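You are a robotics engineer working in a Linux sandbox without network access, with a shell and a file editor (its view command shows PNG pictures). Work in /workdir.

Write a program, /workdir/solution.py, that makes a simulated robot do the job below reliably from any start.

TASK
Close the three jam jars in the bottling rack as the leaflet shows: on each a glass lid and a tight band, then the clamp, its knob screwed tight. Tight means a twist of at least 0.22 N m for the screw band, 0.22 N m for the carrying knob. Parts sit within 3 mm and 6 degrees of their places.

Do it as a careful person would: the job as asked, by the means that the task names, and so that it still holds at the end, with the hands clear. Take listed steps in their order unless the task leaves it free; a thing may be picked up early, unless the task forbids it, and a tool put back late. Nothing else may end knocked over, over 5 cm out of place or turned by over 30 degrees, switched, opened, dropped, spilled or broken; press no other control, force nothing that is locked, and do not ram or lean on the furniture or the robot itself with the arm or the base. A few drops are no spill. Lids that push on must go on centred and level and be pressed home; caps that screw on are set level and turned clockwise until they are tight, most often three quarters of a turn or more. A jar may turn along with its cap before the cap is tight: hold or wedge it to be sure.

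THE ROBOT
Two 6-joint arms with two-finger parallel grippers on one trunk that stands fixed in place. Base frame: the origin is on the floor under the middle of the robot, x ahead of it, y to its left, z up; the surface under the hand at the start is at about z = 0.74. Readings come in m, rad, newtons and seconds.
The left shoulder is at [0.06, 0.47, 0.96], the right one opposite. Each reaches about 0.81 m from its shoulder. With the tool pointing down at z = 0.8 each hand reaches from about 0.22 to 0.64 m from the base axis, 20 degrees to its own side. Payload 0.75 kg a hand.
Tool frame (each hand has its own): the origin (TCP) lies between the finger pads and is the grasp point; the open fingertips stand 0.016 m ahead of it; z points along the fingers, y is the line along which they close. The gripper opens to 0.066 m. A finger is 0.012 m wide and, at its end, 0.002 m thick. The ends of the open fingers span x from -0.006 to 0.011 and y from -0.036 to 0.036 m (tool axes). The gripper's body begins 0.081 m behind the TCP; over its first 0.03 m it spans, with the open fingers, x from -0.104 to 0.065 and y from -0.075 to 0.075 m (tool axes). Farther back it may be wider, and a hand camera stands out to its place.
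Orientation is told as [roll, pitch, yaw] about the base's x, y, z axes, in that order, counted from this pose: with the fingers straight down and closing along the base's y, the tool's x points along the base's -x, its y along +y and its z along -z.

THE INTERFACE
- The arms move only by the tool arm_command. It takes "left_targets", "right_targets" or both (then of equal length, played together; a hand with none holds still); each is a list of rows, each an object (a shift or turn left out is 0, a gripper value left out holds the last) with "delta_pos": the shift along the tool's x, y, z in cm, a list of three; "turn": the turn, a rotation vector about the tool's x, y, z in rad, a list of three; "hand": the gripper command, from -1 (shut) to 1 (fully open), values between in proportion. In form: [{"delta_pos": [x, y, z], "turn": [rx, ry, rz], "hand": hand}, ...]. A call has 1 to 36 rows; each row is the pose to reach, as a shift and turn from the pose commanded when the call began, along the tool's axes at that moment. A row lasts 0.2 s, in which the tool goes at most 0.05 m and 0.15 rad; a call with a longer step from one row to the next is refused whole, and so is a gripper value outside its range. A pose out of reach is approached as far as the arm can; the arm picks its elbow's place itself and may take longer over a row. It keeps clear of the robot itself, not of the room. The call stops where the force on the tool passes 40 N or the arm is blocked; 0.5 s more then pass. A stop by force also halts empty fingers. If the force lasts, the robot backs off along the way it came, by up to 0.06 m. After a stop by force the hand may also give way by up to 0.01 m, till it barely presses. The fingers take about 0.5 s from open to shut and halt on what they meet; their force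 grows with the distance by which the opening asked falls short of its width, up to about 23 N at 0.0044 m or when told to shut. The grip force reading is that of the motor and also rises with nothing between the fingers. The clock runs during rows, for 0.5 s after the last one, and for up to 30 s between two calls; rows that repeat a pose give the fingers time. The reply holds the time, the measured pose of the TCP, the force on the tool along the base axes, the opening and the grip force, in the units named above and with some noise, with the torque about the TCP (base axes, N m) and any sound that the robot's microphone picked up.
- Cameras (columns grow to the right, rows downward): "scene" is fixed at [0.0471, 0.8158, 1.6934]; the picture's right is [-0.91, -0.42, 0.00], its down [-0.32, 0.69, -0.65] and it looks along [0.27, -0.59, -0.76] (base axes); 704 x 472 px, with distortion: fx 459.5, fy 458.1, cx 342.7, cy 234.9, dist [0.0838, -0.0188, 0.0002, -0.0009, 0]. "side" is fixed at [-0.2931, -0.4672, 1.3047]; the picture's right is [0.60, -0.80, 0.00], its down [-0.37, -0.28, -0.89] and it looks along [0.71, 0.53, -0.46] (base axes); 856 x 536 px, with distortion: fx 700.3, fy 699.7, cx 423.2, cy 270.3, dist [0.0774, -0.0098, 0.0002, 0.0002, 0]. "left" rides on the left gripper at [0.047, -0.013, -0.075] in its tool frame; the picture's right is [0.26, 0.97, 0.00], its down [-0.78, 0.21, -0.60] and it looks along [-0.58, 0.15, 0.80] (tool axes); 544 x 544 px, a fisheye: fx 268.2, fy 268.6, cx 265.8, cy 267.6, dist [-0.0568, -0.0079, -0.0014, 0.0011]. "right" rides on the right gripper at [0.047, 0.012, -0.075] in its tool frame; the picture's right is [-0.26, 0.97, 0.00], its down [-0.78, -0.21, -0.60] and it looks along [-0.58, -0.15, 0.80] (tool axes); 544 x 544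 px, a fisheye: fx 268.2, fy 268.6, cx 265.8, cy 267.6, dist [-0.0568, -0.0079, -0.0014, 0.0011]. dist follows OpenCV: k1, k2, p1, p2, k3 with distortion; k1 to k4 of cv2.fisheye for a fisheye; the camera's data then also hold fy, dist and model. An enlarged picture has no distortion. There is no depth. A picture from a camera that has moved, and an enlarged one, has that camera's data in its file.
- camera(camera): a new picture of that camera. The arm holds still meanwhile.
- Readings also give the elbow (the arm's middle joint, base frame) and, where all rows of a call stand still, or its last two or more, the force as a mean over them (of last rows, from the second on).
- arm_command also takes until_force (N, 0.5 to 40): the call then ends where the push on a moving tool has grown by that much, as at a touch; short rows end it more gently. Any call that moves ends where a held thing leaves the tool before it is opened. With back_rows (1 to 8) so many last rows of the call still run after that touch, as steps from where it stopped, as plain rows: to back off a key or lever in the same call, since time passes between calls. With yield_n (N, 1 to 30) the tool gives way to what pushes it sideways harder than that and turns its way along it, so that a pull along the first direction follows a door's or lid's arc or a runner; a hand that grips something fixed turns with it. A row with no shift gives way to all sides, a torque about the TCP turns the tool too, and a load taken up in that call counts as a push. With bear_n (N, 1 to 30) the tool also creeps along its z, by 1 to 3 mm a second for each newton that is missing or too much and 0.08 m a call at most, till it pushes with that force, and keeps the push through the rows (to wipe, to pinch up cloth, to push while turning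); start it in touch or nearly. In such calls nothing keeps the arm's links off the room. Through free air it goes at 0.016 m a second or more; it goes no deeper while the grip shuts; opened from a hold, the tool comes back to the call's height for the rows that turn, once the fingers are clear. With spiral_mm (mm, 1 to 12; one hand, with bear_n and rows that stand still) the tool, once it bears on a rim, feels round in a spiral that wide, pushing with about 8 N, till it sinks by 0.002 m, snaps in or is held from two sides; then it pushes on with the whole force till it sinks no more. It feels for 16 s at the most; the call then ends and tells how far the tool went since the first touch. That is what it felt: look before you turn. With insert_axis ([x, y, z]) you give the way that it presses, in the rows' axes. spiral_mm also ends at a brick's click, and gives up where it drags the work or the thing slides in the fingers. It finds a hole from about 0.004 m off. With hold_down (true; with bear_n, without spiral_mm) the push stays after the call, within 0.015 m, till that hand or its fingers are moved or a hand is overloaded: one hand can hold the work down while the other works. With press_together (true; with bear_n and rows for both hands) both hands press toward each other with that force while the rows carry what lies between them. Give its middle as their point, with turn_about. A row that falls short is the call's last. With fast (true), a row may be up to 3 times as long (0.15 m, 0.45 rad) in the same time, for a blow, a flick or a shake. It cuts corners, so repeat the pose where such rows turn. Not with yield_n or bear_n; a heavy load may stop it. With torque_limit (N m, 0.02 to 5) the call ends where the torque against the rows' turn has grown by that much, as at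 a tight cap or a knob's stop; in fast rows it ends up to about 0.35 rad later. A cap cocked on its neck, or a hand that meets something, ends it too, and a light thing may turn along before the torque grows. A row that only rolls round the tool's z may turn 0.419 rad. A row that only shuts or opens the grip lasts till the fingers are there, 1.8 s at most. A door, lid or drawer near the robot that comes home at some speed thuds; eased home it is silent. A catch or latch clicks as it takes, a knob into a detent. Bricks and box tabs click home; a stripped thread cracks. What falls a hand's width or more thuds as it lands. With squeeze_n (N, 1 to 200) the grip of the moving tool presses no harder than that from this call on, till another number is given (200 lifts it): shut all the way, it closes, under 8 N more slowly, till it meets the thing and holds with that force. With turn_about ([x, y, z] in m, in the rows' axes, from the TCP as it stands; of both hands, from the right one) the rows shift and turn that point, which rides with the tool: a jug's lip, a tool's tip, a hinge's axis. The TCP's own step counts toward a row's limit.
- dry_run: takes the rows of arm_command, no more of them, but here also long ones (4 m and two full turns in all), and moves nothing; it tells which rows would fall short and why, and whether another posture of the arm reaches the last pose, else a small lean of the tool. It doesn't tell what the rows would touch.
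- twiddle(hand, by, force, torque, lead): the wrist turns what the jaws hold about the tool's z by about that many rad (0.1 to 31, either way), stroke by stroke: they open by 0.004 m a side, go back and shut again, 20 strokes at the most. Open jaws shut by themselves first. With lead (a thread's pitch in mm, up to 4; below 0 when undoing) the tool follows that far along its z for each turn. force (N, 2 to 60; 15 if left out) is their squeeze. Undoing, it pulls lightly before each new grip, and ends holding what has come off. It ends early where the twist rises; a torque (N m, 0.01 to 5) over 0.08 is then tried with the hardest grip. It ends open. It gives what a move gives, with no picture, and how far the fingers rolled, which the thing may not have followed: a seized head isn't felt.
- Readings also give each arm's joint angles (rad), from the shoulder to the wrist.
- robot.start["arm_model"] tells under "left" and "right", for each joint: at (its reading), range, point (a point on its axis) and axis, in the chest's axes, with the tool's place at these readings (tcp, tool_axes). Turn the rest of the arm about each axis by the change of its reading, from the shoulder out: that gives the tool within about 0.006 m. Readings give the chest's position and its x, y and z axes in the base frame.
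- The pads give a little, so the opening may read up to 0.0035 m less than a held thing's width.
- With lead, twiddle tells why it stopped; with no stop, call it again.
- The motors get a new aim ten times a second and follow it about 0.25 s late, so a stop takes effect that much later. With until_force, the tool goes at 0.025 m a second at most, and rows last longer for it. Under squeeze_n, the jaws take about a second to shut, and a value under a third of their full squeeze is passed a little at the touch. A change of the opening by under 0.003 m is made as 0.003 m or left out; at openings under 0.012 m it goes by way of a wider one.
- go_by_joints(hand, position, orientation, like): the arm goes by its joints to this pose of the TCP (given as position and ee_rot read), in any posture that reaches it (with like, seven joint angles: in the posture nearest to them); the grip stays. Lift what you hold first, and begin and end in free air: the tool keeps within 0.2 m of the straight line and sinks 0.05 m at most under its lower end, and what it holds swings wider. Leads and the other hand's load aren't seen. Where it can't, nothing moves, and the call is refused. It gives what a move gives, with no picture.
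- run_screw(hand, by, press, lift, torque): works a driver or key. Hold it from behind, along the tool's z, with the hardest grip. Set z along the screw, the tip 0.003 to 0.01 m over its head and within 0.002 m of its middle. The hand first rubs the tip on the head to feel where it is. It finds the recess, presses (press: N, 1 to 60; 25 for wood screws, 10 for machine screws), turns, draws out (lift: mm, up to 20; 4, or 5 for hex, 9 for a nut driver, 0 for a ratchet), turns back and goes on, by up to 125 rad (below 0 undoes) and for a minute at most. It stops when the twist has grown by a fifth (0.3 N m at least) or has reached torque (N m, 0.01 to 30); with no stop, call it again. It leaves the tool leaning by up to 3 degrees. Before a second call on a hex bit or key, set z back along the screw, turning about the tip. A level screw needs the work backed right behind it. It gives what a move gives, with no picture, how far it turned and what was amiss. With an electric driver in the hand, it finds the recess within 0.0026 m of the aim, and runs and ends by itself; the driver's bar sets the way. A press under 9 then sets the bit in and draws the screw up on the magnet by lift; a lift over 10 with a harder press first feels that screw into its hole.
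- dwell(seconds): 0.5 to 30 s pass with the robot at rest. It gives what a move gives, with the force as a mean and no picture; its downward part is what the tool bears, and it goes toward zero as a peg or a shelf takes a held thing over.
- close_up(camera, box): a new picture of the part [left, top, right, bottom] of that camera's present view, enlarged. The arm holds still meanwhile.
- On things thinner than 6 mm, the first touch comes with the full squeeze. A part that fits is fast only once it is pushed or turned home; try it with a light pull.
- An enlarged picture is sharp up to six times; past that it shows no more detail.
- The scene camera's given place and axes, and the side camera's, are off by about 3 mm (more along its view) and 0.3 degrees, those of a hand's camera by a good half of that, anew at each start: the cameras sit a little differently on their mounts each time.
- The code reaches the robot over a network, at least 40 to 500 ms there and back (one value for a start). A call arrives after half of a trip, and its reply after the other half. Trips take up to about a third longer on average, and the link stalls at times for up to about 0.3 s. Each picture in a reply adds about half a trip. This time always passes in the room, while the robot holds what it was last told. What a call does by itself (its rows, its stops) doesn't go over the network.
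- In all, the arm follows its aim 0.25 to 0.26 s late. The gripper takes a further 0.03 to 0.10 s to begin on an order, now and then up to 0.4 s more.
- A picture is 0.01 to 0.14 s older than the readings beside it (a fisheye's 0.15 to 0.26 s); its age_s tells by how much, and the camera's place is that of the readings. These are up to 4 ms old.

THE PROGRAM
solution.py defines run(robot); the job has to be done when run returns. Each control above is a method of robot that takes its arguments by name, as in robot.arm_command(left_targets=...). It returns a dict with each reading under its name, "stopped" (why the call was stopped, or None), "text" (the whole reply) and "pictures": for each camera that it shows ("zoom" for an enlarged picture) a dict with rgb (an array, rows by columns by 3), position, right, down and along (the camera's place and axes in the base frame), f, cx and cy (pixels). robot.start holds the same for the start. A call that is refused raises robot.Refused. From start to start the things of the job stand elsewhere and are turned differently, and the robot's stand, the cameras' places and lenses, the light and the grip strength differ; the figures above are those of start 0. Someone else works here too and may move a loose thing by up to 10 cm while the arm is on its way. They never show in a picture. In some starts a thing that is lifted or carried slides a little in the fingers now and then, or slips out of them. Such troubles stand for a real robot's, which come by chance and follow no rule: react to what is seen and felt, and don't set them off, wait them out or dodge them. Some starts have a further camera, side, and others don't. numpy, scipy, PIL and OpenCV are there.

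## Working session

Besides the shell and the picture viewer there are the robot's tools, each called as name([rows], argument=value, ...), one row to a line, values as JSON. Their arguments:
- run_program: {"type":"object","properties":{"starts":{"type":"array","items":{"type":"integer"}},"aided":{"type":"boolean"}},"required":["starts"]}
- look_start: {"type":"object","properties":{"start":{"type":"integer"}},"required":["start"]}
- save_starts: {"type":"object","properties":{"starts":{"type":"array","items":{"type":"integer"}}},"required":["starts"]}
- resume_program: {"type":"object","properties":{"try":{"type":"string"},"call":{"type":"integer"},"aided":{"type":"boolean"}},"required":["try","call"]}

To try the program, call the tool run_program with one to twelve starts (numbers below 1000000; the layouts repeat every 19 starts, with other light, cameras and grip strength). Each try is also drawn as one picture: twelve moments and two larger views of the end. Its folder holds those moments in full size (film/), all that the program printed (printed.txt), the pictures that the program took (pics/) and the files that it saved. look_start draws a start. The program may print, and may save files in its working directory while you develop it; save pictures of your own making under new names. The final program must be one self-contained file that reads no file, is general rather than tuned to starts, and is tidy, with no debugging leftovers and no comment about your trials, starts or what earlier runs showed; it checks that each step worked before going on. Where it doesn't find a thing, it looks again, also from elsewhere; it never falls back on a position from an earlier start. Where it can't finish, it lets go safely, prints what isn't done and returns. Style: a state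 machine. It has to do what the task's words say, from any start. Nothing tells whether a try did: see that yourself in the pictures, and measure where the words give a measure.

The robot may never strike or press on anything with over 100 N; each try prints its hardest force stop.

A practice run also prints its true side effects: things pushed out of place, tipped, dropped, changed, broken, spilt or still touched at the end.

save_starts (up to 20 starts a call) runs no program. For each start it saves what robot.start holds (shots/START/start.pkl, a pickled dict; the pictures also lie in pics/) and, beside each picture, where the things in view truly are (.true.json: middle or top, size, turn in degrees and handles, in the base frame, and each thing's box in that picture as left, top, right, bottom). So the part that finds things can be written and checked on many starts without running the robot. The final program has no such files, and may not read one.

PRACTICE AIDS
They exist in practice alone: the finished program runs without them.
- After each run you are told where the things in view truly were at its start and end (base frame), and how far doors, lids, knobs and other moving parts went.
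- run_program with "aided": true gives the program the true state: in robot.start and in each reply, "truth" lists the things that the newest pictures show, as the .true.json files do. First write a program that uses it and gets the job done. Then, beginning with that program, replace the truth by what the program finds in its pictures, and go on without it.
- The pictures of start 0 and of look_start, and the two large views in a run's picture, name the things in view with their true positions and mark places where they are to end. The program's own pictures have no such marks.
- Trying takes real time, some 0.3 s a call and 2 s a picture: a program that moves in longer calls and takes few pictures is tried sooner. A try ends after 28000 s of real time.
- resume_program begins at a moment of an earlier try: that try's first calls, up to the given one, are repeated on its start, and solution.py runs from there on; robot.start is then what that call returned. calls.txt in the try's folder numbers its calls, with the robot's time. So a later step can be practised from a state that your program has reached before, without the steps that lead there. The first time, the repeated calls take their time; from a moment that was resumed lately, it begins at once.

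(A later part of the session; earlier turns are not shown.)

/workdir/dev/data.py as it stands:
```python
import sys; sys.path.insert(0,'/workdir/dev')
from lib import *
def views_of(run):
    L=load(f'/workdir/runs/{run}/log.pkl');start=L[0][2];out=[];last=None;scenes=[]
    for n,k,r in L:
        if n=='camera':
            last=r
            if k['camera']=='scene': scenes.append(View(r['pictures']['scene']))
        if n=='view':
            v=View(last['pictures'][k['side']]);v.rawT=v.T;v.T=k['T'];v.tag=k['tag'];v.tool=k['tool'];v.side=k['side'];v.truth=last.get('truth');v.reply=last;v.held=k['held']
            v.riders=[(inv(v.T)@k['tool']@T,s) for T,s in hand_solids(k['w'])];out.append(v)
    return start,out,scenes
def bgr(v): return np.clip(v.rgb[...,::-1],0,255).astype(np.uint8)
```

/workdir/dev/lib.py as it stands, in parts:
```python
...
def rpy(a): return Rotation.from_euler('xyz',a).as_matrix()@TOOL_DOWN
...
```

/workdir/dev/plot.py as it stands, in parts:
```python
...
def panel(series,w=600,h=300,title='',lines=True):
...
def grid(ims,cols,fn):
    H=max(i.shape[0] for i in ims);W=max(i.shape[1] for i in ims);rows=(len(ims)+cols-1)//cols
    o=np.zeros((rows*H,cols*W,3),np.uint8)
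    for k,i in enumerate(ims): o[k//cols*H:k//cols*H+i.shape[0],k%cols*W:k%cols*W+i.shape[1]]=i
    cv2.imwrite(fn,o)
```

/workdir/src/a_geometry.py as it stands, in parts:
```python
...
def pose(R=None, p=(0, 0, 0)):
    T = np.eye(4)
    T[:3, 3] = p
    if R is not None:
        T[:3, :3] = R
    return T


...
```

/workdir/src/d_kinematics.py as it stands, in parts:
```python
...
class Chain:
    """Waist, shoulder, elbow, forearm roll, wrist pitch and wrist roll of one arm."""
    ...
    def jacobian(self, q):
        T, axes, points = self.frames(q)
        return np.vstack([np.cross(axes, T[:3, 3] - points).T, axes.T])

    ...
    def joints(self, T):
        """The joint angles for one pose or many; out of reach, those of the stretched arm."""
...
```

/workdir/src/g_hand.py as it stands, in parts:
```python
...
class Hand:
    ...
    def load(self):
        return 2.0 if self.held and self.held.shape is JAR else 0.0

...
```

```bash
cd /workdir; awk '/^TIGHTEN/{f=1} f' runs/011_start198/notes.txt | grep -E "TIGHTEN|stroke|turn|proof|##" | sed 's/stopped in row//; s/(the readings.*//' | cut -c1-170 | head -62
```

```text
TIGHTEN t=547 #302
 stroke left 44.00 48.00 24.00
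  turn 0: 23 w50.2/50.2 Mz 0.19 (15.7 -22 -8.1) (-0.3 0.6 1.0) band(554 5.0 842) t0 <err(-1.1 4.0 -1.0) t2> 
  turn 1: 47 w50.6/50.6 Mz 0.18 (16.7 -24 -9.8) (-0.7 0.4 -0.5) band(554 5.0 842) t0 <err(-2.1 4.0 -0.3) t1> 
  turn 2: 70 w50.7/50.7 Mz 0.17 (16.6 -22 -8.1) (-0.1 0.6 -1.0) band(554 5.0 842) t0 <err(-2.1 4.0 -0.5) t1> 
  turn 3: 94 w50.9/50.9 Mz 0.17 (15.5 -21 -7.8) (0.5 0.1 1.4) band(554 5.0 841) t0 <err(-3.1 5.0 -0.7) t0> 
  turn 4: 118 w51.0/51.0 Mz 0.22 (15.8 -22 -9.1) (1.4 0.5 0.5) band(554 5.0 841) t0 <err(-4.1 4.0 -0.9) t1> 
  turn 5: 141 w51.0/51.0 Mz 0.20 (15.8 -22 -10.1) (-0.0 1.8 -0.4) band(554 5.0 841) t0 <err(-3.1 3.0 -1.1) t2> 
  turn 6: 165 w50.9/50.9 Mz 0.24 (16.0 -21 -6.1) (0.2 0.2 3.7) band(554 5.0 841) t0 <err(-3.1 5.0 -0.3) t0> 
  turn 7: 188 w50.9/50.9 Mz 0.19 (16.9 -24 -8.4) (-0.2 0.4 0.1) band(554 5.0 840) t0 <err(-2.1 4.0 -0.6) t1> 
  turn 8: 212 w50.2/50.1 Mz 0.22 (16.3 -24 -9.5) (-0.7 0.1 0.4) band(554 5.0 840) t0 <err(-3.4 4.0 0.2) t0> 
  turn 9: 236 w50.1/50.1 Mz 0.15 (15.8 -23 -8.3) (-0.7 0.1 -0.5) band(554 5.0 840) t0 <err(-3.4 5.0 -0.0) t0> 
  turn 10: 259 w49.9/49.9 Mz 0.15 (16.4 -23 -9.7) (0.5 1.0 0.1) band(554 5.0 840) t0 <err(-3.4 3.0 -0.3) t1> 
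  turn 11: 283 w50.6/50.6 Mz 0.31 (16.2 -23 -7.9) (-0.4 0.2 0.6) band(554 5.0 840) t0 <err(-2.4 4.0 -0.5) t1> 
  turn 12: 306 w50.4/50.4 Mz 0.18 (16.3 -23 -8.8) (-1.2 1.0 -3.3) band(554 4.7 839) t0 <err(-2.5 3.7 -0.7) t1> 
  turn 13: 330 w51.0/51.0 Mz 0.29 (15.5 -22 -6.5) (1.1 0.5 2.6) band(554 4.7 839) t0 <err(-3.5 3.7 0.0) t1> 
  turn 14: 354 w50.9/50.9 Mz 0.19 (16.1 -23 -9.2) (-0.2 0.5 0.4) band(554 4.7 839) t0 <err(-2.5 3.7 -0.2) t1> 
  turn 15: 377 w51.0/51.0 Mz 0.19 (16.2 -23 -7.4) (0.2 0.2 0.7) band(554 4.7 839) t0 <err(-3.5 3.7 -0.4) t1> 
  turn 16: 401 w51.0/51.0 Mz 0.26 (15.7 -22 -8.5) (1.1 0.7 -0.6) band(553 4.5 838) t0 <err(-4.6 3.5 -0.7) t1> 
  turn 17: 425 w51.0/51.0 Mz 0.22 (15.3 -23 -8.3) (0.4 -0.1 0.9) band(553 4.5 838) t0 <err(-3.6 4.5 0.0) t0> 
  turn 18: 449 w50.9/50.9 Mz 0.20 (16.6 -22 -9.5) (-0.4 0.6 -1.7) band(553 4.5 838) t0 <err(-2.6 3.5 -0.2) t1> 
  turn 19: 473 w50.9/50.9 Mz 0.19 (16.7 -23 -8.8) (1.1 -0.2 2.0) band(553 4.5 838) t0 <err(-2.6 3.5 -0.4) t1> 
  turn 20: 497 w50.6/50.4 Mz -0.05 (8.0 -11.0 -9.7) (0.2 0.4 1.8) band(553 4.4 837) t0 <err(-3.6 4.4 0.2) t0> 
  turn 21: 521 w50.2/50.2 Mz 0.23 (15.5 -23 -8.9) (0.4 -0.1 0.0) band(553 4.4 837) t0 <err(-3.6 4.4 0.0) t0> 
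  turn 22: 545 w49.9/49.9 Mz 0.23 (14.8 -23 -10.3) (-0.0 2.0 -4.7) band(553 4.4 837) t0 <err(-3.6 2.4 -2.2) t2> 
  turn 23: 567 w50.6/51.4 Mz 0.58 (16.1 -23 -8.5) (1.1 0.3 0.1) band(553 4.4 837) t0 <err(-3.6 3.4 -0.4) t0> 
   proof 0.52 51.00 1.49 None
   proof 0.61 51.00 1.93 None
TIGHTEN t=842 #501
 stroke right 12.00 69.00 -39.00
  turn 0: 108 w49.9/49.9 Mz 0.08 (-16.1 -20 0.5) (-0.6 -0.1 0.4) band(462 -50 841) t0 <err(-2.0 2.8 0.5) t0> 
  turn 1: 216 w50.1/50.1 Mz 0.08 (-20 -23 0.0) (-0.7 -0.2 -1.1) band(462 -50 840) t0 <err(-3.0 2.8 0.5) t1> 
  turn 2: 323 w50.9/50.9 Mz 0.10 (-19.3 -22 0.4) (-0.7 -1.1 -0.5) band(462 -50 839) t0 <err(-2.0 3.8 0.4) t1> 
  turn 3: 431 w51.0/51.0 Mz 0.13 (-18.3 -21 0.1) (-0.2 -0.9 -0.8) band(462 -50 838) t0 <err(-2.0 3.8 0.4) t0> 
  turn 4: 539 w51.0/51.0 Mz 0.10 (-20 -22 -0.6) (-0.7 -0.4 0.6) band(462 -51 837) t0 <err(-3.3 3.4 0.4) t1> 
  turn 5: 645 w50.6/51.0 Mz 0.46 (-18.2 -21 1.2) (-0.2 -0.1 0.5) band(462 -51 836) t0 <err(-2.3 2.4 0.4) t0> 
   proof 0.41 50.90 1.28 None
   proof 0.28 50.60 0.90 None
   proof 0.37 50.20 1.10 None
   proof 0.57 50.10 1.81 None
TIGHTEN t=1017 #570
 stroke left 8.00 39.00 -66.00
  turn 0: 104 w51.0/51.0 Mz 0.08 (-24 20 -0.9) (-0.7 0.3 -1.6) band(461 57 841) t0 <err(-2.7 3.1 0.4) t0> 
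  turn 1: 209 w50.9/50.9 Mz 0.06 (-21 18.9 -0.6) (-1.1 -0.1 -0.3) band(461 57 840) t0 <err(-2.7 3.1 0.4) t0> 
  turn 2: 313 w50.9/50.9 Mz 0.06 (-21 18.2 -0.2) (-1.4 0.2 -0.7) band(461 57 839) t0 <err(-2.7 3.1 0.4) t0> 
  turn 3: 418 w50.7/50.6 Mz 0.09 (-21 20 0.4) (-0.5 0.8 -1.3) band(461 57 838) t0 <err(-2.7 3.1 0.4) t0> 
  turn 4: 523 w50.6/50.4 Mz 0.05 (-22 19.8 0.1) (-0.6 -0.1 -1.3) band(461 57 837) t0 <err(-2.8 3.4 0.3) t0> 
  turn 5: 625 w50.6/48.0 Mz 0.44 (-23 24 1.8) (4.1 8.6 0.8) band(461 57 836) t0 <err(-3.8 6.4 -0.7) t3> 
   proof -0.02 46.70 0.87 None
   proof 0.10 45.40 0.83 None
   proof 0.18 44.60 1.02 None
   proof 0.32 44.00 1.70 None
 ## 618 arm_command stops so far: 1, the hardest at 40 N |  16 (left hand): the force on the tool passed its limit at 40 N 
  turn 6: 687 w49.9/39.7 Mz -0.17 (6.5 -5.5 6.9) (0.4 11.1 3.8) band(461 57 836) t0 <err(-10.8 10.4 -3.3) t8>  16 (left hand): the force on the tool passed its limit at 4
 ## 619 arm_command stops so far: 1, the hardest at 40 N
 ## 620 arm_command stops so far: 1, the hardest at 40 N
 ## 621 arm_command stops so far: 1, the hardest at 40 N
 ## 622 arm_command stops so far: 1, the hardest at 40 N
 ## 623 arm_command stops so far: 1, the hardest at 40 N
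 ## 624 arm_command stops so far: 1, the hardest at 40 N
 ## 625 arm_command stops so far: 1, the hardest at 40 N
 ## 626 arm_command stops so far: 1, the hardest at 40 N
```

```bash
cd /workdir; grep -B6 "SETBACK" runs/011_start207/notes.txt | head -34 | cut -c1-150; echo; grep -B6 "SETBACK" runs/011_start197/notes.txt | head -24 | cut -c1-150
```

```text
 route jar(618 362 789) t0 <err(-4.0 7.0 -0.0) t0 y-0.2> 0.02 left h63 lean6 (462 159 762)
PICK t=188 #69
 look #72 (0.0 -0.9 0.5 -1.7 1.1 1.2)  rack n29 q0.39 x1 board n16 q0.16 x0
  measure n204 q0.41 x0.2 (0.2 -0.6 -0.7 -5.1 3.2 5.9) jar(618 361 788) t0 <err(-3.8 6.4 -0.8) t0 y0.1>
  settle (0.5 -0.5 0.4) #78
  down (-4.7 1.3 -16.6) (7.0 -1.9 5.3)
!!! SETBACK the fingers do not get down to the jar
--
 route jar(678 234 789) t0 <err(-2.6 7.8 -0.4) t0 y0.5> 0.34 left h63 lean24 (462 159 762)
PICK t=216 #83
 look #85 (0.2 0.1 0.4 1.1 -1.0 -0.9)  rack n0 q0.00 x0 board n35 q0.62 x1
  measure n197 q0.40 x0.2 (-0.5 -0.3 0.2 -4.0 -9.5 4.1) jar(678 233 789) t1 <err(-3.1 7.5 -0.2) t0 y0.8>
  settle (0.6 0.2 2.8) #92
  down (-6.0 1.8 -22) (-1.6 0.2 4.2)
!!! SETBACK the fingers do not get down to the jar
--
 route jar(618 363 789) t0 <err(-3.6 8.2 -0.3) t0 y2.4> 0.02 left h63 lean6 (462 160 762)
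PICK t=255 #104
 look #107 (0.2 0.0 0.3 -0.5 -0.4 0.1)  rack n25 q0.44 x1 board n16 q0.17 x0
  measure n200 q0.38 x0.8 (0.6 -1.1 -0.5 -0.1 10.2 -42) jar(619 362 788) t1 <err(-3.0 7.0 -0.8) t0 y-0.1>
  settle (-0.7 1.0 -3.4) #114
  down (-2.8 0.8 -11.3) (7.9 -2.5 5.4)
!!! SETBACK the fingers do not get down to the jar
RECOVER t=291 #115
CHOOSE t=296 #119
 route jar(684 235 777) t0 <err(3.0 8.9 -11.8) t0 y2.7> 0.36 left h63 lean24 (462 160 762)
PICK t=296 #119
 look #121 (-0.2 -0.0 -0.2 0.6 0.5 -0.8)  rack n0 q0.00 x0 board n41 q0.66 x0
  measure n200 q0.23 x2.2 (-1.3 -0.1 -2.5 -17.1 17.2 -22) jar(683 235 775) t1 <err(1.7 8.8 -14.3) t0 y1.4>
!!! SETBACK the jar is not where it was
--
 route jar(618 362 789) t0 <err(-3.5 7.5 0.1) t0 y0.8> 0.02 left h63 lean6 (462 160 762)
PICK t=324 #132
 look #134 (-0.0 -0.1 -0.1 -0.7 0.4 0.2)  rack n27 q0.35 x1 board n15 q0.11 x0

 route jar(650 195 789) t0 <err(-0.4 1.8 -0.0) t0 y0.9> 0.28 left h63 lean18 (464 47 762)
PICK t=214 #80
 look #83 (-0.2 -0.3 -0.4 -0.4 -0.9 -1.2)  rack n111 q0.43 x2 board n37 q0.67 x0
  measure n206 q0.35 x3.7 (2.0 -0.9 -1.9 8.2 39 13.4) jar(652 194 787) t2 <err(1.6 0.9 -1.9) t0 y1.7>
  settle (1.2 -0.3 7.5) #90
  down (-4.1 1.8 -12.1) (17.8 -8.9 1.2)
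!!! SETBACK the fingers do not get down to the jar
--
 route jar(312 285 765) t91 <err(-1.1 0.0 -0.3) t90> 1.13 left h63 lean54 (464 47 762)
PICK t=247 #95
 look #98 (0.3 1.5 -1.1 3.0 -3.1 0.9)  rack n247 q0.48 x3 board n79 q0.67 x1
  measure n200 q0.45 x0.4 (-0.0 0.5 0.2 39 14.6 -4.9) jar(312 285 765) t90 <err(-1.1 0.5 -0.2) t90>
  settle (-2.6 -2.9 12.8) #105
  down (-2.7 -8.2 44) (-0.3 -2.2 6.2)
!!! SETBACK the fingers do not get down to the jar
--
 route jar(650 194 789) t0 <err(-0.4 1.1 0.1) t0 y8.2> 0.28 left h63 lean-18 (464 47 762)
PICK t=294 #116
 look #119 (-0.3 -0.0 -0.5 -0.3 0.8 0.8)  rack n104 q0.49 x1 board n127 q0.69 x3
  measure n207 q0.48 x3.1 (-0.2 0.1 -0.5 -3.0 2.2 -121) jar(649 194 789) t0 <err(-0.7 1.2 -0.4) t0 y1.3>
  settle (-13.0 5.6 9.0) #126
  down (-7.5 3.0 27) (-0.8 -0.1 2.3)
!!! SETBACK the fingers do not get down to the jar
--
```

```bash
cd /workdir; cat > dev/joints.py <<'E'
from data import *
r,side,a,b=sys.argv[1:5]
L=load(f'/workdir/runs/{r}/log.pkl');ch=Chain(L[0][2],side);i=0;pq=pc=np.zeros(6)
for n,k,rep in L[1:]:
    if rep: last=(n,k,rep);i+=1
    if n=='cmd' and k['h']==side:
        rep=last[2];T=pose(rpy(rep[side+'_ee_rot']),rep[side+'_position']);q=ch.joints(T);qc=ch.joints(k['T'])
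        if int(a)<=i<=int(b): print(i,'%.1f'%rep['clock'],len(last[1][side+'_targets']),'dcmd',((qc-pc)*1e3).round().astype(int),'dq',((q-pq)*1e3).round().astype(int),'lag',((q-qc)*1e3).round().astype(int),np.round(rep[side+'_contact_force']))
        pq,pc=q,qc
E
python3 dev/joints.py 011_start207 left 44 93; python3 dev/joints.py 011_start197 left 80 106
```

```text
45 149.2 4 dcmd [  7  26   9  -8 -35  -8] dq [  8  24  11  -8 -27  -1] lag [-2  0 -1  2  8  1] [ 2. -1.  6.]
46 150.6 4 dcmd [  0  23   9  -1 -34  -1] dq [  1  25  10  -3 -43   0] lag [-1  2  0  0  0  2] [ 3. -2.  6.]
47 152.1 4 dcmd [ -2  31   9   2 -38   5] dq [  1  34   4  -1 -36   2] lag [ 1  4 -5 -2  3  0] [ 3. -1.  6.]
48 153.1 2 dcmd [-2  0  0  1 12 -1] dq [0 2 0 2 5 0] lag [ 4  6 -4 -2 -4  1] [1. 1. 3.]
49 154.7 1 dcmd [0 0 0 0 0 0] dq [0 0 0 0 0 0] lag [ 3  6 -3 -2 -4  1] [-1.  0.  5.]
50 156.2 4 dcmd [   0 -111  -45    2   93   -7] dq [ -4 -75 -30   6  94  -9] lag [-1 41 11  1 -3 -1] [ -3.   2. -13.]
52 165.0 36 dcmd [-194  291 -917   68  430 1717] dq [-188  271 -930   64  441 1717] lag [ 5 22 -2 -3  8 -2] [-19.  13. -10.]
53 170.8 26 dcmd [-126  469 -475   43 -159 1180] dq [-128  448 -433   42 -172 1185] lag [ 2  1 40 -4 -6  3] [-25.  21.  -4.]
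55 172.7 3 dcmd [-22   9  14  62 -30  -6] dq [-21  27 -19  60 -15  -4] lag [ 3 19  7 -6  9  5] [-26.  22.  -4.]
56 173.7 2 dcmd [  0 -43  46   3 -30  -5] dq [ -1  -7  47   6 -41  -5] lag [ 2 55  8 -3 -1  5] [ 31. -25.  -3.]
57 175.2 2 dcmd [  1   0 -25  -6  22   3] dq [  0  -3 -17  -2  23   0] lag [ 1 53 17  2 -1  2] [-25.  20.  -6.]
58 176.3 2 dcmd [  2   0   2   0 -10   0] dq [  0   3  -5   0 -10   2] lag [ 0 55 11  2  0  4] [ 14. -11.   1.]
59 177.3 2 dcmd [ 1  0 -3  1  9 -2] dq [ 1  0  7 -1 -4  0] lag [  0  55  20   0 -13   6] [ 16. -14.   2.]
60 178.4 2 dcmd [-1  0 -2  4  2 -1] dq [ 1  2 -2 -1  2  0] lag [  2  56  20  -5 -12   7] [ 2. -2. -2.]
61 179.4 2 dcmd [-2  0 -5  1  4  0] dq [0 0 1 0 0 0] lag [  4  56  26  -6 -17   7] [ 3. -2. -2.]
63 182.2 8 dcmd [ -4  83  26  13 -46 -36] dq [ -6  43  -3  12 -29 -31] lag [ 2 16 -3 -7  1 12] [-17.  13.  13.]
65 184.1 1 dcmd [0 0 0 0 0 0] dq [ 0 21 -2 -1  2 -3] lag [ 3 38 -5 -8  2  9] [-8.  6.  7.]
66 185.1 1 dcmd [0 0 0 0 0 0] dq [ 1 10  8  1 -1  2] lag [ 3 47  3 -6  2 11] [-14.  12.   1.]
67 186.6 4 dcmd [  0 -23 -48  -7  62  20] dq [ -3   1 -25   0  47   6] lag [  1  71  26   1 -13  -3] [-10.   8.  -7.]
68 188.0 4 dcmd [ -1  -9 -21  -2  53   7] dq [  0  -2 -33  -4  61   6] lag [ 1 78 15 -1 -6 -4] [-6.  5. -7.]
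70 198.4 36 dcmd [  348  -211   175  -108    54 -1820] dq [  344  -201   151   -95    66 -1810] lag [-3 87 -9 12  6  6] [ 32. -13.   3.]
71 202.4 17 dcmd [ 145   33  193  -42 -191 -762] dq [ 148   -4  178  -38 -183 -768] lag [ -1  50 -24  16  14   0] [ 8. -2.  5.]
73 204.0 2 dcmd [  2 -25  16  -4 -30  -2] dq [  1   2  20  -1 -33  -3] lag [ -2  77 -19  19  11   0] [24. -5.  0.]
74 205.0 2 dcmd [  0  -1  25 -10 -30   4] dq [  1   0  28 -12 -26   3] lag [ -1  78 -16  17  15  -2] [26. -6. -2.]
75 206.1 2 dcmd [ -3   0 -54  -3  46  -1] dq [  0  -3 -36  -3  31   1] lag [ 1 76  2 17  0  1] [-11.   2.  -6.]
76 207.1 2 dcmd [ -1   0  36  -1 -28  -5] dq [ -2   2  13   1 -13   0] lag [  1  78 -21  18  14   5] [24. -5.  0.]
77 208.2 2 dcmd [ 3  0 -2 -1 24 -1] dq [ 0 -2  9 -1 20 -6] lag [ -2  76 -11  18  10   0] [ 2. -1. -5.]
78 209.2 2 dcmd [  1   0  -1  -1 -24   7] dq [  1   1  -2  -2 -21   1] lag [ -3  77 -12  17  13  -6] [18. -4. -0.]
79 210.7 4 dcmd [  0  69  43   1 -57   2] dq [  2  27  54  -1 -68   2] lag [-2 35 -1 15  1 -6] [ 7. -2.  5.]
80 212.0 1 dcmd [0 0 0 0 0 0] dq [ 0  1 -1  0  1  3] lag [-1 37 -2 15  3 -3] [ 0. -1.  0.]
81 212.9 1 dcmd [0 0 0 0 0 0] dq [ 0  0 -1  0  0  0] lag [-1 37 -3 15  3 -3] [-0.  0. -0.]
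82 214.4 4 dcmd [ -1 -62 -35   3  51  -4] dq [  0 -11 -35   0  56  -1] lag [-1 88 -2 12  9  0] [-5.  1. -9.]
83 215.8 4 dcmd [ -1 -14 -47   3  71  -4] dq [ -2 -13 -46   3  65  -1] lag [-2 88 -1 13  2  2] [ 2. -1. -8.]
84 219.8 14 dcmd [-179  218 -253   24 -244 -105] dq [-174  189 -282   21 -229 -103] lag [  4  59 -30  10  17   4] [ 7. -2.  6.]
86 221.7 4 dcmd [ -3 -68  58 -17 -60  -9] dq [ -5 -28  62 -15 -58 -13] lag [  1 100 -26  12  19   1] [ 35. -13.  -3.]
87 223.1 2 dcmd [  5   5  22  21 -28   8] dq [  1  -1  32  18 -38   6] lag [ -3  94 -16   9  10  -1] [ 24. -12.  -3.]
88 224.1 2 dcmd [  1   0 -70 -19  53  -3] dq [  1  -4 -53 -17  50   1] lag [-2 90  0 11  7  3] [-6.  2. -8.]
89 225.4 2 dcmd [ -2   0  41  10 -24  -2] dq [  0   0  30   4 -20   0] lag [  0  90 -11   5  11   5] [ 34. -14.  -2.]
90 226.4 2 dcmd [ -2   0 -29  -4  12  -1] dq [  0  -3 -20  -2  13   0] lag [ 2 88 -2  7 11  6] [-8.  4. -8.]
91 227.4 2 dcmd [ -1   0  31   2 -17  -1] dq [ 0  1  7 -1 -6  2] lag [  3  88 -26   4  22   8] [ 26. -12.  -1.]
92 228.5 2 dcmd [-1  0  2  2 -2 -1] dq [ 0  0  0  1  1 -3] lag [  4  88 -28   3  24   7] [-4.  2. -3.]
93 230.1 5 dcmd [  0  74  41   1 -53  -1] dq [ -3  29  60   7 -66  -6] lag [ 1 44 -8 10 11  2] [-2.  0.  4.]
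81 224.0 36 dcmd [  164   -22   -13   -59   -41 -1972] dq [  164   -62   -30   -59   -34 -1958] lag [-2  5 17  1 -3  8] [-27.  14.  -6.]
82 228.2 17 dcmd [  63  109   -6  -20 -146 -778] dq [  64  121  -31  -17 -127 -789] lag [-2 17 -8  4 17 -3] [-17.  10.   1.]
84 231.0 5 dcmd [   3  192 -342   -6  207  -12] dq [   0  183 -322   -7  190  -11] lag [-4  8 12  3  0 -2] [-13.   6.   2.]
85 232.7 4 dcmd [  2 -58  84  -1 -65   8] dq [  4 -14  80  -6 -62   8] lag [-2 52  8 -2  3 -1] [ 26. -14.  -4.]
86 234.0 2 dcmd [ -5   0 -25   5  18  -5] dq [ -1  -9 -32   6  21  -1] lag [ 2 43  1 -1  6  3] [14. -6. -2.]
87 235.2 2 dcmd [ -1   0  28  -2 -20  -1] dq [ -1   1  48   2 -31  -1] lag [ 2 44 20  2 -5  3] [16. -6. -3.]
88 236.6 2 dcmd [ 2  0 -8 -2  7 -1] dq [  0  -6 -21  -3  14   1] lag [ 1 39  7  1  2  5] [-9.  4. -3.]
89 237.8 2 dcmd [  0   0  13   2 -10  -1] dq [  0   6  14   2 -11  -1] lag [ 0 45  9  0  1  5] [ 22. -12.  -3.]
90 239.1 2 dcmd [  1   0 -13  -1  10   0] dq [  1  -7 -21  -1  16  -3] lag [ 0 38  0  0  7  3] [-10.   6.  -3.]
91 241.1 6 dcmd [ -1  38  44   1 -44   2] dq [ -1  -4 111   0 -82  -1] lag [  1  -4  68   0 -30   0] [18. -9.  1.]
92 242.4 1 dcmd [0 0 0 0 0 0] dq [ 0  3 -6  0  5  0] lag [  1  -1  62   0 -25   1] [-4.  1. -0.]
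93 243.6 1 dcmd [0 0 0 0 0 0] dq [ 0 -1  2  0 -1  0] lag [  1  -2  64   0 -26   0] [-3.  2. -2.]
94 245.5 4 dcmd [  0 -59   4   0  31   0] dq [ -1 -18 -49   0  56  -1] lag [ 0 39 12  0 -2 -1] [ 9. -5. -3.]
95 247.1 4 dcmd [  0 -54   6   0  38   0] dq [ -1 -31   0   3  41   1] lag [-1 62  6  3  2  0] [ 4. -1. -8.]
96 255.9 36 dcmd [ -587 -1241  1878   773  -508  1443] dq [ -585 -1271  1868   760  -502  1438] lag [  2  31  -5 -10   8  -5] [  8. -12.  -2.]
97 258.8 10 dcmd [ -77  233  337  598 -272 -461] dq [ -81  191  342  593 -279 -442] lag [ -2 -11   0 -15   2  15] [-0. -2.  6.]
99 261.4 5 dcmd [-16  62 -34 -32   7  22] dq [-13  63 -22 -23   0   5] lag [ 2 -9 12 -6 -5 -3] [-3. 10.  4.]
100 262.9 4 dcmd [  8  52   1  78  -9 -86] dq [-3  1 -1  0  2 -6] lag [ -9 -60  10 -85   6  77] [-5.  8.  4.]
101 264.1 2 dcmd [  4  11   4  12  -6 -12] dq [  6  -2   0  -5 -10   6] lag [  -7  -73    6 -101    2   95] [-3.  5.  6.]
102 265.3 2 dcmd [ 1  6  1  8  7 -7] dq [  1   0  -1 -11   3   9] lag [  -6  -79    4 -119   -1  111] [-2.  7.  6.]
103 266.6 2 dcmd [-3  6  1  5 -6 -5] dq [ 0 -2  0  5 -2 -9] lag [  -4  -87    2 -120    3  108] [-0. -0.  4.]
104 267.9 2 dcmd [ 0  2  1  6  1 -5] dq [-3 -1  1 -1  0  0] lag [  -7  -90    2 -127    3  112] [-1.  1.  7.]
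105 269.2 2 dcmd [ 2  0  1  0 -1  0] dq [ 1 -2  1 -4 -1  1] lag [  -8  -93    1 -131    3  114] [-1. -1.  5.]
106 271.0 11 dcmd [   9  146    5  248    0 -284] dq [  4   0   1  13  -9 -25] lag [ -13 -238   -3 -365   -7  372] [-0. -2.  6.]
```

```bash
cd /workdir; cat > t.py <<'E'
from dev.data import *
for r,ns in (('011_start207',(53,55,56,63,66,68,79)),('011_start197',(84,86,91,97,99,100,106))):
    L=[x for x in load(f'runs/{r}/log.pkl') if x[2]];ch=Chain(L[0][2],'left')
    for n in ns:
        rep=L[n][2];print(n,rep['left_joint angles'],rep['left_position'],'bend %.2f'%(rep['left_joint angles'][3]-ch.crook))
    print(L[ns[-1]][2]['text']);print([k for k in rep])
E
python3 t.py; grep "##" runs/011_start207/notes.txt | head -8;  grep "##" runs/011_start197/notes.txt | head
```

```text
53 [0.67, 0.942, 0.0, 0.661, -0.089, 1.353, -2.684] [0.5521, 0.1018, 0.8822] bend 0.47
55 [0.691, 0.97, 0.0, 0.642, -0.15, 1.337, -2.681] [0.5551, 0.0973, 0.8738] bend 0.45
56 [0.693, 0.963, 0.0, 0.689, -0.155, 1.297, -2.676] [0.5544, 0.0986, 0.8641] bend 0.49
63 [0.696, 1.007, 0.0, 0.672, -0.162, 1.278, -2.648] [0.5561, 0.0958, 0.8442] bend 0.48
66 [0.695, 1.04, 0.0, 0.672, -0.162, 1.283, -2.644] [0.5522, 0.0998, 0.8231] bend 0.48
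68 [0.698, 1.038, 0.0, 0.616, -0.159, 1.389, -2.658] [0.5451, 0.1033, 0.8399] bend 0.42
79 [0.204, 0.859, 0.0, 1.033, -0.005, 1.162, -0.079] [0.6164, 0.3556, 0.8167] bend 0.84
clock: 210.7
left_position: [0.6164, 0.3556, 0.8167]
left_ee_rot: [0.012, -0.087, -0.283]
left_contact_force: [7.0, -1.9, 5.3]
left_moment: [0.0, 0.37, 0.03]
left_gripper_width: 0.0555
left_grasp_force: 0.0
left_joint angles: [0.204, 0.859, 0.0, 1.033, -0.005, 1.162, -0.079]
left_elbow: [0.321, 0.4159, 1.111]
right_position: [0.2794, -0.5168, 0.9974]
right_ee_rot: [0.0, 0.012, -0.208]
right_contact_force: [0.7, -1.2, 0.7]
right_moment: [-0.01, -0.02, 0.03]
right_gripper_width: 0.0659
right_grasp_force: 0.1
right_joint angles: [-0.211, -0.415, 0.0, 2.192, 0.0, 1.377, -0.003]
right_elbow: [-0.005, -0.4558, 1.2582]
left joints allow a turn about the tool's z of: [2.967, -3.142]
chest position: [0.0002, -0.0, 0.96]
chest axes: [[1.0, 0.0, 0.0], [0.0, 1.0, 0.0], [0.0, 0.0, 1.0]]
['stopped', 'text', 'clock', 'left_position', 'left_ee_rot', 'left_contact_force', 'left_moment', 'left_gripper_width', 'left_grasp_force', 'left_joint angles', 'left_elbow', 'right_position', 'right_ee_rot', 'right_contact_force', 'right_moment', 'right_gripper_width', 'right_grasp_force', 'right_joint angles', 'right_elbow', "left joints allow a turn about the tool's z of", 'chest position', 'chest axes', 'truth', 'pictures']
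84 [0.463, 1.197, 0.0, 0.267, -0.056, 1.395, 0.091] [0.6509, 0.1875, 0.854] bend 0.07
86 [0.459, 1.168, 0.0, 0.328, -0.056, 1.347, 0.084] [0.6537, 0.188, 0.8543] bend 0.13
91 [0.461, 1.157, 0.0, 0.463, -0.056, 1.253, 0.089] [0.648, 0.1895, 0.8189] bend 0.27
97 [1.127, 0.023, 0.0, 2.634, -1.414, 0.565, -0.904] [0.2712, 0.2712, 0.836] bend 2.44
99 [1.141, 0.086, 0.0, 2.611, -1.388, 0.565, -0.911] [0.2678, 0.2694, 0.8221] bend 2.42
100 [1.141, 0.087, 0.0, 2.609, -1.389, 0.565, -0.904] [0.2677, 0.2687, 0.8222] bend 2.41
106 [1.134, 0.08, 0.0, 2.611, -1.388, 0.548, -0.887] [0.2674, 0.2676, 0.8225] bend 2.42
clock: 271.0
left_position: [0.2674, 0.2676, 0.8225]
left_ee_rot: [-0.049, 0.625, 2.986]
left_contact_force: [-0.3, -2.2, 6.2]
left_moment: [0.16, -0.18, 0.22]
left_gripper_width: 0.0559
left_grasp_force: 0.0
left_joint angles: [1.134, 0.08, 0.0, 2.611, -1.388, 0.548, -0.887]
left_elbow: [0.0949, 0.3949, 1.2539]
left hand out of reach, approached as far as the arm can: row 5 (row 5: the arm would meet the robot's body; short by 0.004 m and 0.0 rad)
right_position: [0.2792, -0.5165, 0.9972]
right_ee_rot: [-0.004, 0.014, -0.206]
right_contact_force: [0.7, 0.2, 0.9]
right_moment: [-0.01, 0.0, -0.03]
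right_gripper_width: 0.0659
right_grasp_force: 0.0
right_joint angles: [-0.208, -0.417, 0.0, 2.194, -0.003, 1.379, -0.002]
right_elbow: [-0.005, -0.456, 1.2579]
left joints allow a turn about the tool's z of: [1.047, -1.047]
chest position: [0.0001, -0.0001, 0.9601]
chest axes: [[1.0, 0.0, 0.0], [0.0, 1.0, 0.0], [0.0, 0.0, 1.0]]
['stopped', 'text', 'clock', 'left_position', 'left_ee_rot', 'left_contact_force', 'left_moment', 'left_gripper_width', 'left_grasp_force', 'left_joint angles', 'left_elbow', 'left hand out of reach, approached as far as the arm can', 'right_position', 'right_ee_rot', 'right_contact_force', 'right_moment', 'right_gripper_width', 'right_grasp_force', 'right_joint angles', 'right_elbow', "left joints allow a turn about the tool's z of", 'chest position', 'chest axes', 'truth', 'pictures']
 ## 666 arm_command stops so far: 1, the hardest at 40 N | stopped in row 15 (left hand): the force on the tool passed its limit at 40 N (the readings are from after the stop); the
 ## 667 arm_command stops so far: 1, the hardest at 40 N
 ## 668 arm_command stops so far: 1, the hardest at 40 N
 ## 669 arm_command stops so far: 1, the hardest at 40 N
 ## 670 arm_command stops so far: 1, the hardest at 40 N
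 ## 671 arm_command stops so far: 1, the hardest at 40 N
 ## 672 arm_command stops so far: 1, the hardest at 40 N
 ## 673 arm_command stops so far: 1, the hardest at 40 N
 ## 365 arm_command stopped in row 5 (left hand): the held thing left the tool; the commanded pose is now the measured one
```

```bash
cd /workdir; cat > t.py <<'E'
from dev.data import *
for r in ('011_start207','011_start198','011_start197'):
    L=[x for x in load(f'runs/{r}/log.pkl') if x[2]];ch=Chain(L[0][2],'left');c=0
    for n,(k,a,rep) in enumerate(L):
        for key in rep:
            if 'reach' in key and c<14:
                s=key.split()[0];c+=1;T=pose(rpy(rep[s+'_ee_rot']),rep[s+'_position'])
                print(r[-3:],n,s,len(a.get(s+'_targets',[])),np.delete(rep[s+'_joint angles'],2).round(2),T[:3,3],'wrist',T[:3,3]-.2*T[:3,2],str(rep[key])[:130])
E
python3 t.py
```

```text
207 676 left 1 [ 0.61  0.62  1.3   0.12  1.13 -1.35] [0.476 0.15  0.868] wrist [0.474 0.179 1.066] row 1 (row 1: the arm can't take that pose from this posture; short by 0.0 m and 0.07 rad)
197 100 left 4 [ 1.14  0.09  2.61 -1.39  0.56 -0.9 ] [0.268 0.269 0.822] wrist [0.149 0.275 0.983] row 3 (row 3: the arm would meet the robot's body; short by 0.007 m and 0.017 rad)
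197 106 left 11 [ 1.13  0.08  2.61 -1.39  0.55 -0.89] [0.267 0.268 0.823] wrist [0.15  0.276 0.984] row 5 (row 5: the arm would meet the robot's body; short by 0.004 m and 0.0 rad)
197 123 left 2 [ 0.46  0.99  0.72 -0.05  1.2  -3.04] [0.626 0.201 0.841] wrist [0.58  0.212 1.036] row 2 (row 2: joint 6 at its end (1 is at the shoulder); short by 0.011 m and 0.035 rad)
197 142 left 16 [ 1.24  0.08  2.62 -1.35  0.63 -0.79] [0.251 0.262 0.828] wrist [0.127 0.269 0.984] row 15 (row 15: the arm would meet the robot's body; short by 0.004 m and 0.0 rad)
197 167 left 36 [ 0.4   0.85  0.23  0.    1.52 -0.01] [0.64  0.221 1.084] wrist [0.546 0.262 1.256] row 3 (row 3: the arm is stretched; short by 0.03 m and 0.017 rad)
197 168 left 11 [ 0.4   0.85  0.23  0.01  1.52 -0.02] [0.64  0.221 1.084] wrist [0.546 0.262 1.256] row 1 (row 1: the arm is stretched; short by 0.013 m and 0.087 rad)
197 173 left 19 [ 0.53 -0.3   1.99  3.05  0.27  0.86] [0.458 0.231 1.255] wrist [0.29  0.335 1.226] row 14 (row 14: joint 4 at its end (1 is at the shoulder); short by 0.039 m and 0.157 rad)
197 174 left 36 [ 0.53 -0.29  1.99  3.05  0.28  0.87] [0.459 0.23  1.256] wrist [0.291 0.335 1.226] row 3 (row 3: joint 4 at its end (1 is at the shoulder); short by 0.019 m and 0.14 rad)
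197 180 left 36 [ 0.67 -0.42  2.08  0.37  0.73  3.05] [0.318 0.203 1.094] wrist [0.241 0.327 1.231] row 7 (row 7: joint 6 at its end (1 is at the shoulder); short by 0.022 m and 0.122 rad)
197 183 left 36 [ 0.65 -0.48  2.15  0.39  0.62  3.06] [0.322 0.214 1.1  ] wrist [0.229 0.341 1.224] row 5 (row 5: joint 6 at its end (1 is at the shoulder); short by 0.01 m and 0.14 rad)
197 188 left 16 [ 1.05 -0.02  2.25  2.99  0.1   0.18] [0.287 0.07  0.974] wrist [0.205 0.219 1.079] row 8 (row 8: joint 4 at its end (1 is at the shoulder); short by 0.004 m and 0.035 rad)
197 189 left 12 [ 1.05 -0.03  2.25  3.01  0.1   0.19] [0.287 0.07  0.977] wrist [0.204 0.219 1.081] row 1 (row 1: joint 4 at its end (1 is at the shoulder); short by 0.008 m and 0.105 rad)
197 192 left 8 [ 1.64 -0.06  2.66 -1.3   0.69 -0.96] [0.164 0.217 0.855] wrist [0.046 0.275 1.005] row 4 (row 4: the arm would meet the robot's body; short by 0.017 m and 0.017 rad)
197 195 left 29 [ 1.78 -0.05  2.67 -1.35  0.67 -0.88] [0.127 0.201 0.854] wrist [0.02  0.279 1.003] row 18 (row 18: the arm would meet the robot's body; short by 0.007 m and 0.017 rad)
```

View /workdir/start0/pics/000_side.png

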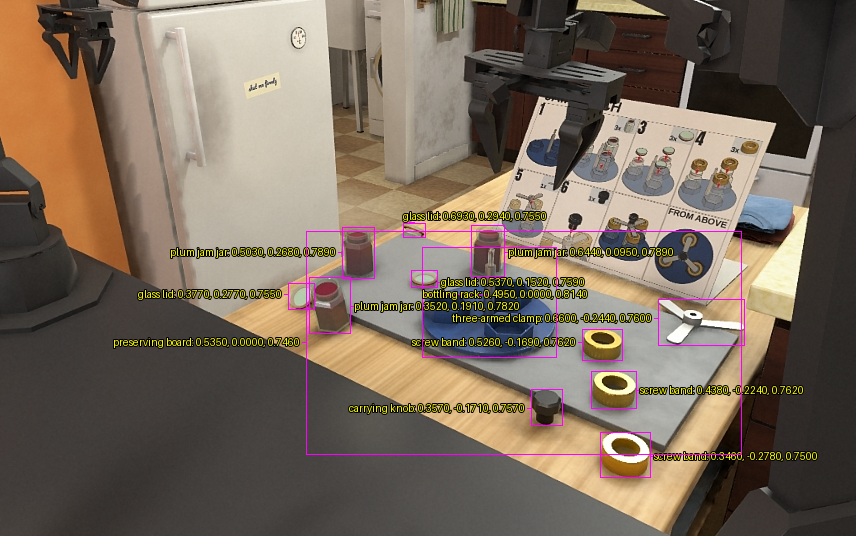

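```bash
cd /workdir; cat > t.py <<'E'
from dev.data import *
ims=[]
for r,side in (('011_start207','left'),('011_start198','left')):
    L=load(f'/workdir/runs/{r}/log.pkl');ch=Chain(L[0][2],side);i=0;R=[]
    for n,k,rep in L[1:]:
        if rep: last=(n,k,rep);i+=1
        if n=='cmd' and k['h']==side:
            rep=last[2];T=pose(rpy(rep[side+'_ee_rot']),rep[side+'_position']);q=ch.joints(T);qc=ch.joints(k['T'])
            tau=ch.jacobian(q).T@np.r_[rep[side+'_contact_force'],rep[side+'_moment']]
            R.append(np.r_[i,(q-qc)*1e3,tau])
            if r[-1]=='7' and 47<=i<=68: print(i,rep['clock'],((q-qc)*1e3).round(),tau.round(2),rep['left_gripper_width'])
    R=np.array(R);R=R[R[:,0]<610]
    ims+=[panel([(R[:,0],R[:,1])],800,260,r+' lag1',False),panel([(R[:,1],R[:,8])],800,260,'tau1 vs lag',False)]
grid(ims,2,'tmp/a.png')
E
python3 t.py; sed -n '/^PLACE/,/^INSPECT/p' runs/011_start207/notes.txt | head -16 | cut -c1-150
```

```text
47 152.1 [ 1.  4. -5. -2.  3. -0.] [ 0.05 -1.88 -2.03 -0.01 -0.12 -0.05] 0.056
48 153.1 [ 4.  6. -4. -2. -4.  1.] [ 0.44 -1.4  -1.27  0.03 -0.47 -0.1 ] 0.056
49 154.7 [ 3.  6. -3. -2. -4.  1.] [-0.04 -1.61 -0.7   0.02  0.15 -0.04] 0.0426
50 156.2 [-1. 41. 11.  1. -3. -1.] [ 0.17  4.09  3.38  0.03 -0.21 -0.02] 0.0426
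52 165.0 [ 5. 22. -2. -3.  8. -2.] [ 0.83  4.18  7.66  0.11  4.42 -0.06] 0.0424
53 170.8 [ 2.  1. 40. -4. -6.  3.] [1.2  5.1  8.27 0.16 6.88 0.04] 0.0424
55 172.7 [ 3. 19.  7. -6.  9.  5.] [ 1.03  5.46  8.57 -0.25  7.08  0.03] 0.0424
56 173.7 [ 2. 55.  8. -3. -1.  5.] [-0.9  -1.8  -7.52 -0.05 -7.45 -0.  ] 0.0424
57 175.2 [ 1. 53. 17.  2. -1.  2.] [ 0.84  6.28  8.56 -0.19  6.23 -0.05] 0.0424
58 176.3 [ 0. 55. 11.  2.  0.  4.] [-0.35 -1.69 -3.59  0.22 -3.07  0.06] 0.0424
59 177.3 [ -0.  55.  20.  -0. -13.   6.] [-1.01 -2.8  -4.85  0.08 -3.86  0.03] 0.0424
60 178.4 [  2.  56.  20.  -5. -12.   7.] [-0.38  0.86  0.01 -0.02 -0.52  0.03] 0.0424
61 179.4 [  4.  56.  26.  -6. -17.   7.] [ 0.1   0.65 -0.33  0.11 -0.87  0.02] 0.0424
63 182.2 [ 2. 16. -3. -7.  1. 12.] [ 0.15 -5.22  0.82 -0.27  3.98 -0.  ] 0.0426
65 184.1 [ 3. 38. -5. -8.  2.  9.] [ 0.11 -3.23 -0.33  0.2   1.36 -0.11] 0.0503
66 185.1 [ 3. 47.  3. -6.  2. 11.] [ 0.81  1.62  3.89  0.12  3.48 -0.02] 0.0583
67 186.6 [  1.  71.  26.   1. -13.  -3.] [ 0.2   5.45  4.76 -0.2   2.3  -0.  ] 0.0585
68 188.0 [ 1. 78. 15. -1. -6. -4.] [ 0.23  4.73  3.6  -0.17  1.38 -0.07] 0.0583
PLACE t=156 #51
  place cost 0.09
 look #54 (-0.9 -0.2 0.5 -0.1 -1.7 -0.0)  rack n169 q0.46 x2 board n75 q0.58 x0
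  measure n154 q0.51 x5.1 (-1.7 -0.8 -0.9 -46 41 18.5) jar(550 109 837) t4 <err(-2.4 4.9 -0.7) t1 y1.5>
  settle (0.0 0.5 -2.8) #61
 look #62 (-0.0 0.1 0.0 0.0 -0.5 0.4)  rack n214 q0.43 x1 board n68 q0.61 x0
  measure n191 q0.47 x0.7 (0.2 -0.4 0.1 -14.9 -8.7 -26) jar(555 107 824) t1 <err(-2.5 4.6 -0.2) t3 y-0.2>
  hover (-0.1 -0.2 25)
 look #64 (-0.3 -0.2 0.1 0.3 0.3 -0.3)  rack n198 q0.46 x3 board n50 q0.64 x1
  measure n137 q0.53 x2.8 (0.2 1.1 0.8 41 -8.1 -0.1) jar(556 106 800) t2 <err(-1.2 6.8 0.1) t2 y-1.1>
  down (0.3 0.9 1.1) (-17.1 13.3 12.8)
INSPECT t=188 #68
PLACE t=437 #173
  place cost 0.01
 look #175 (-0.4 0.0 0.5 -0.2 -0.2 -0.1)  rack n197 q0.44 x1 board n80 q0.52 x0
  measure n184 q0.49 x0.0 (-0.1 0.1 -0.1 -1.8 2.1 -3.8) jar(456 161 838) t1 <err(-1.5 5.7 0.3) t1 y0.1>
```

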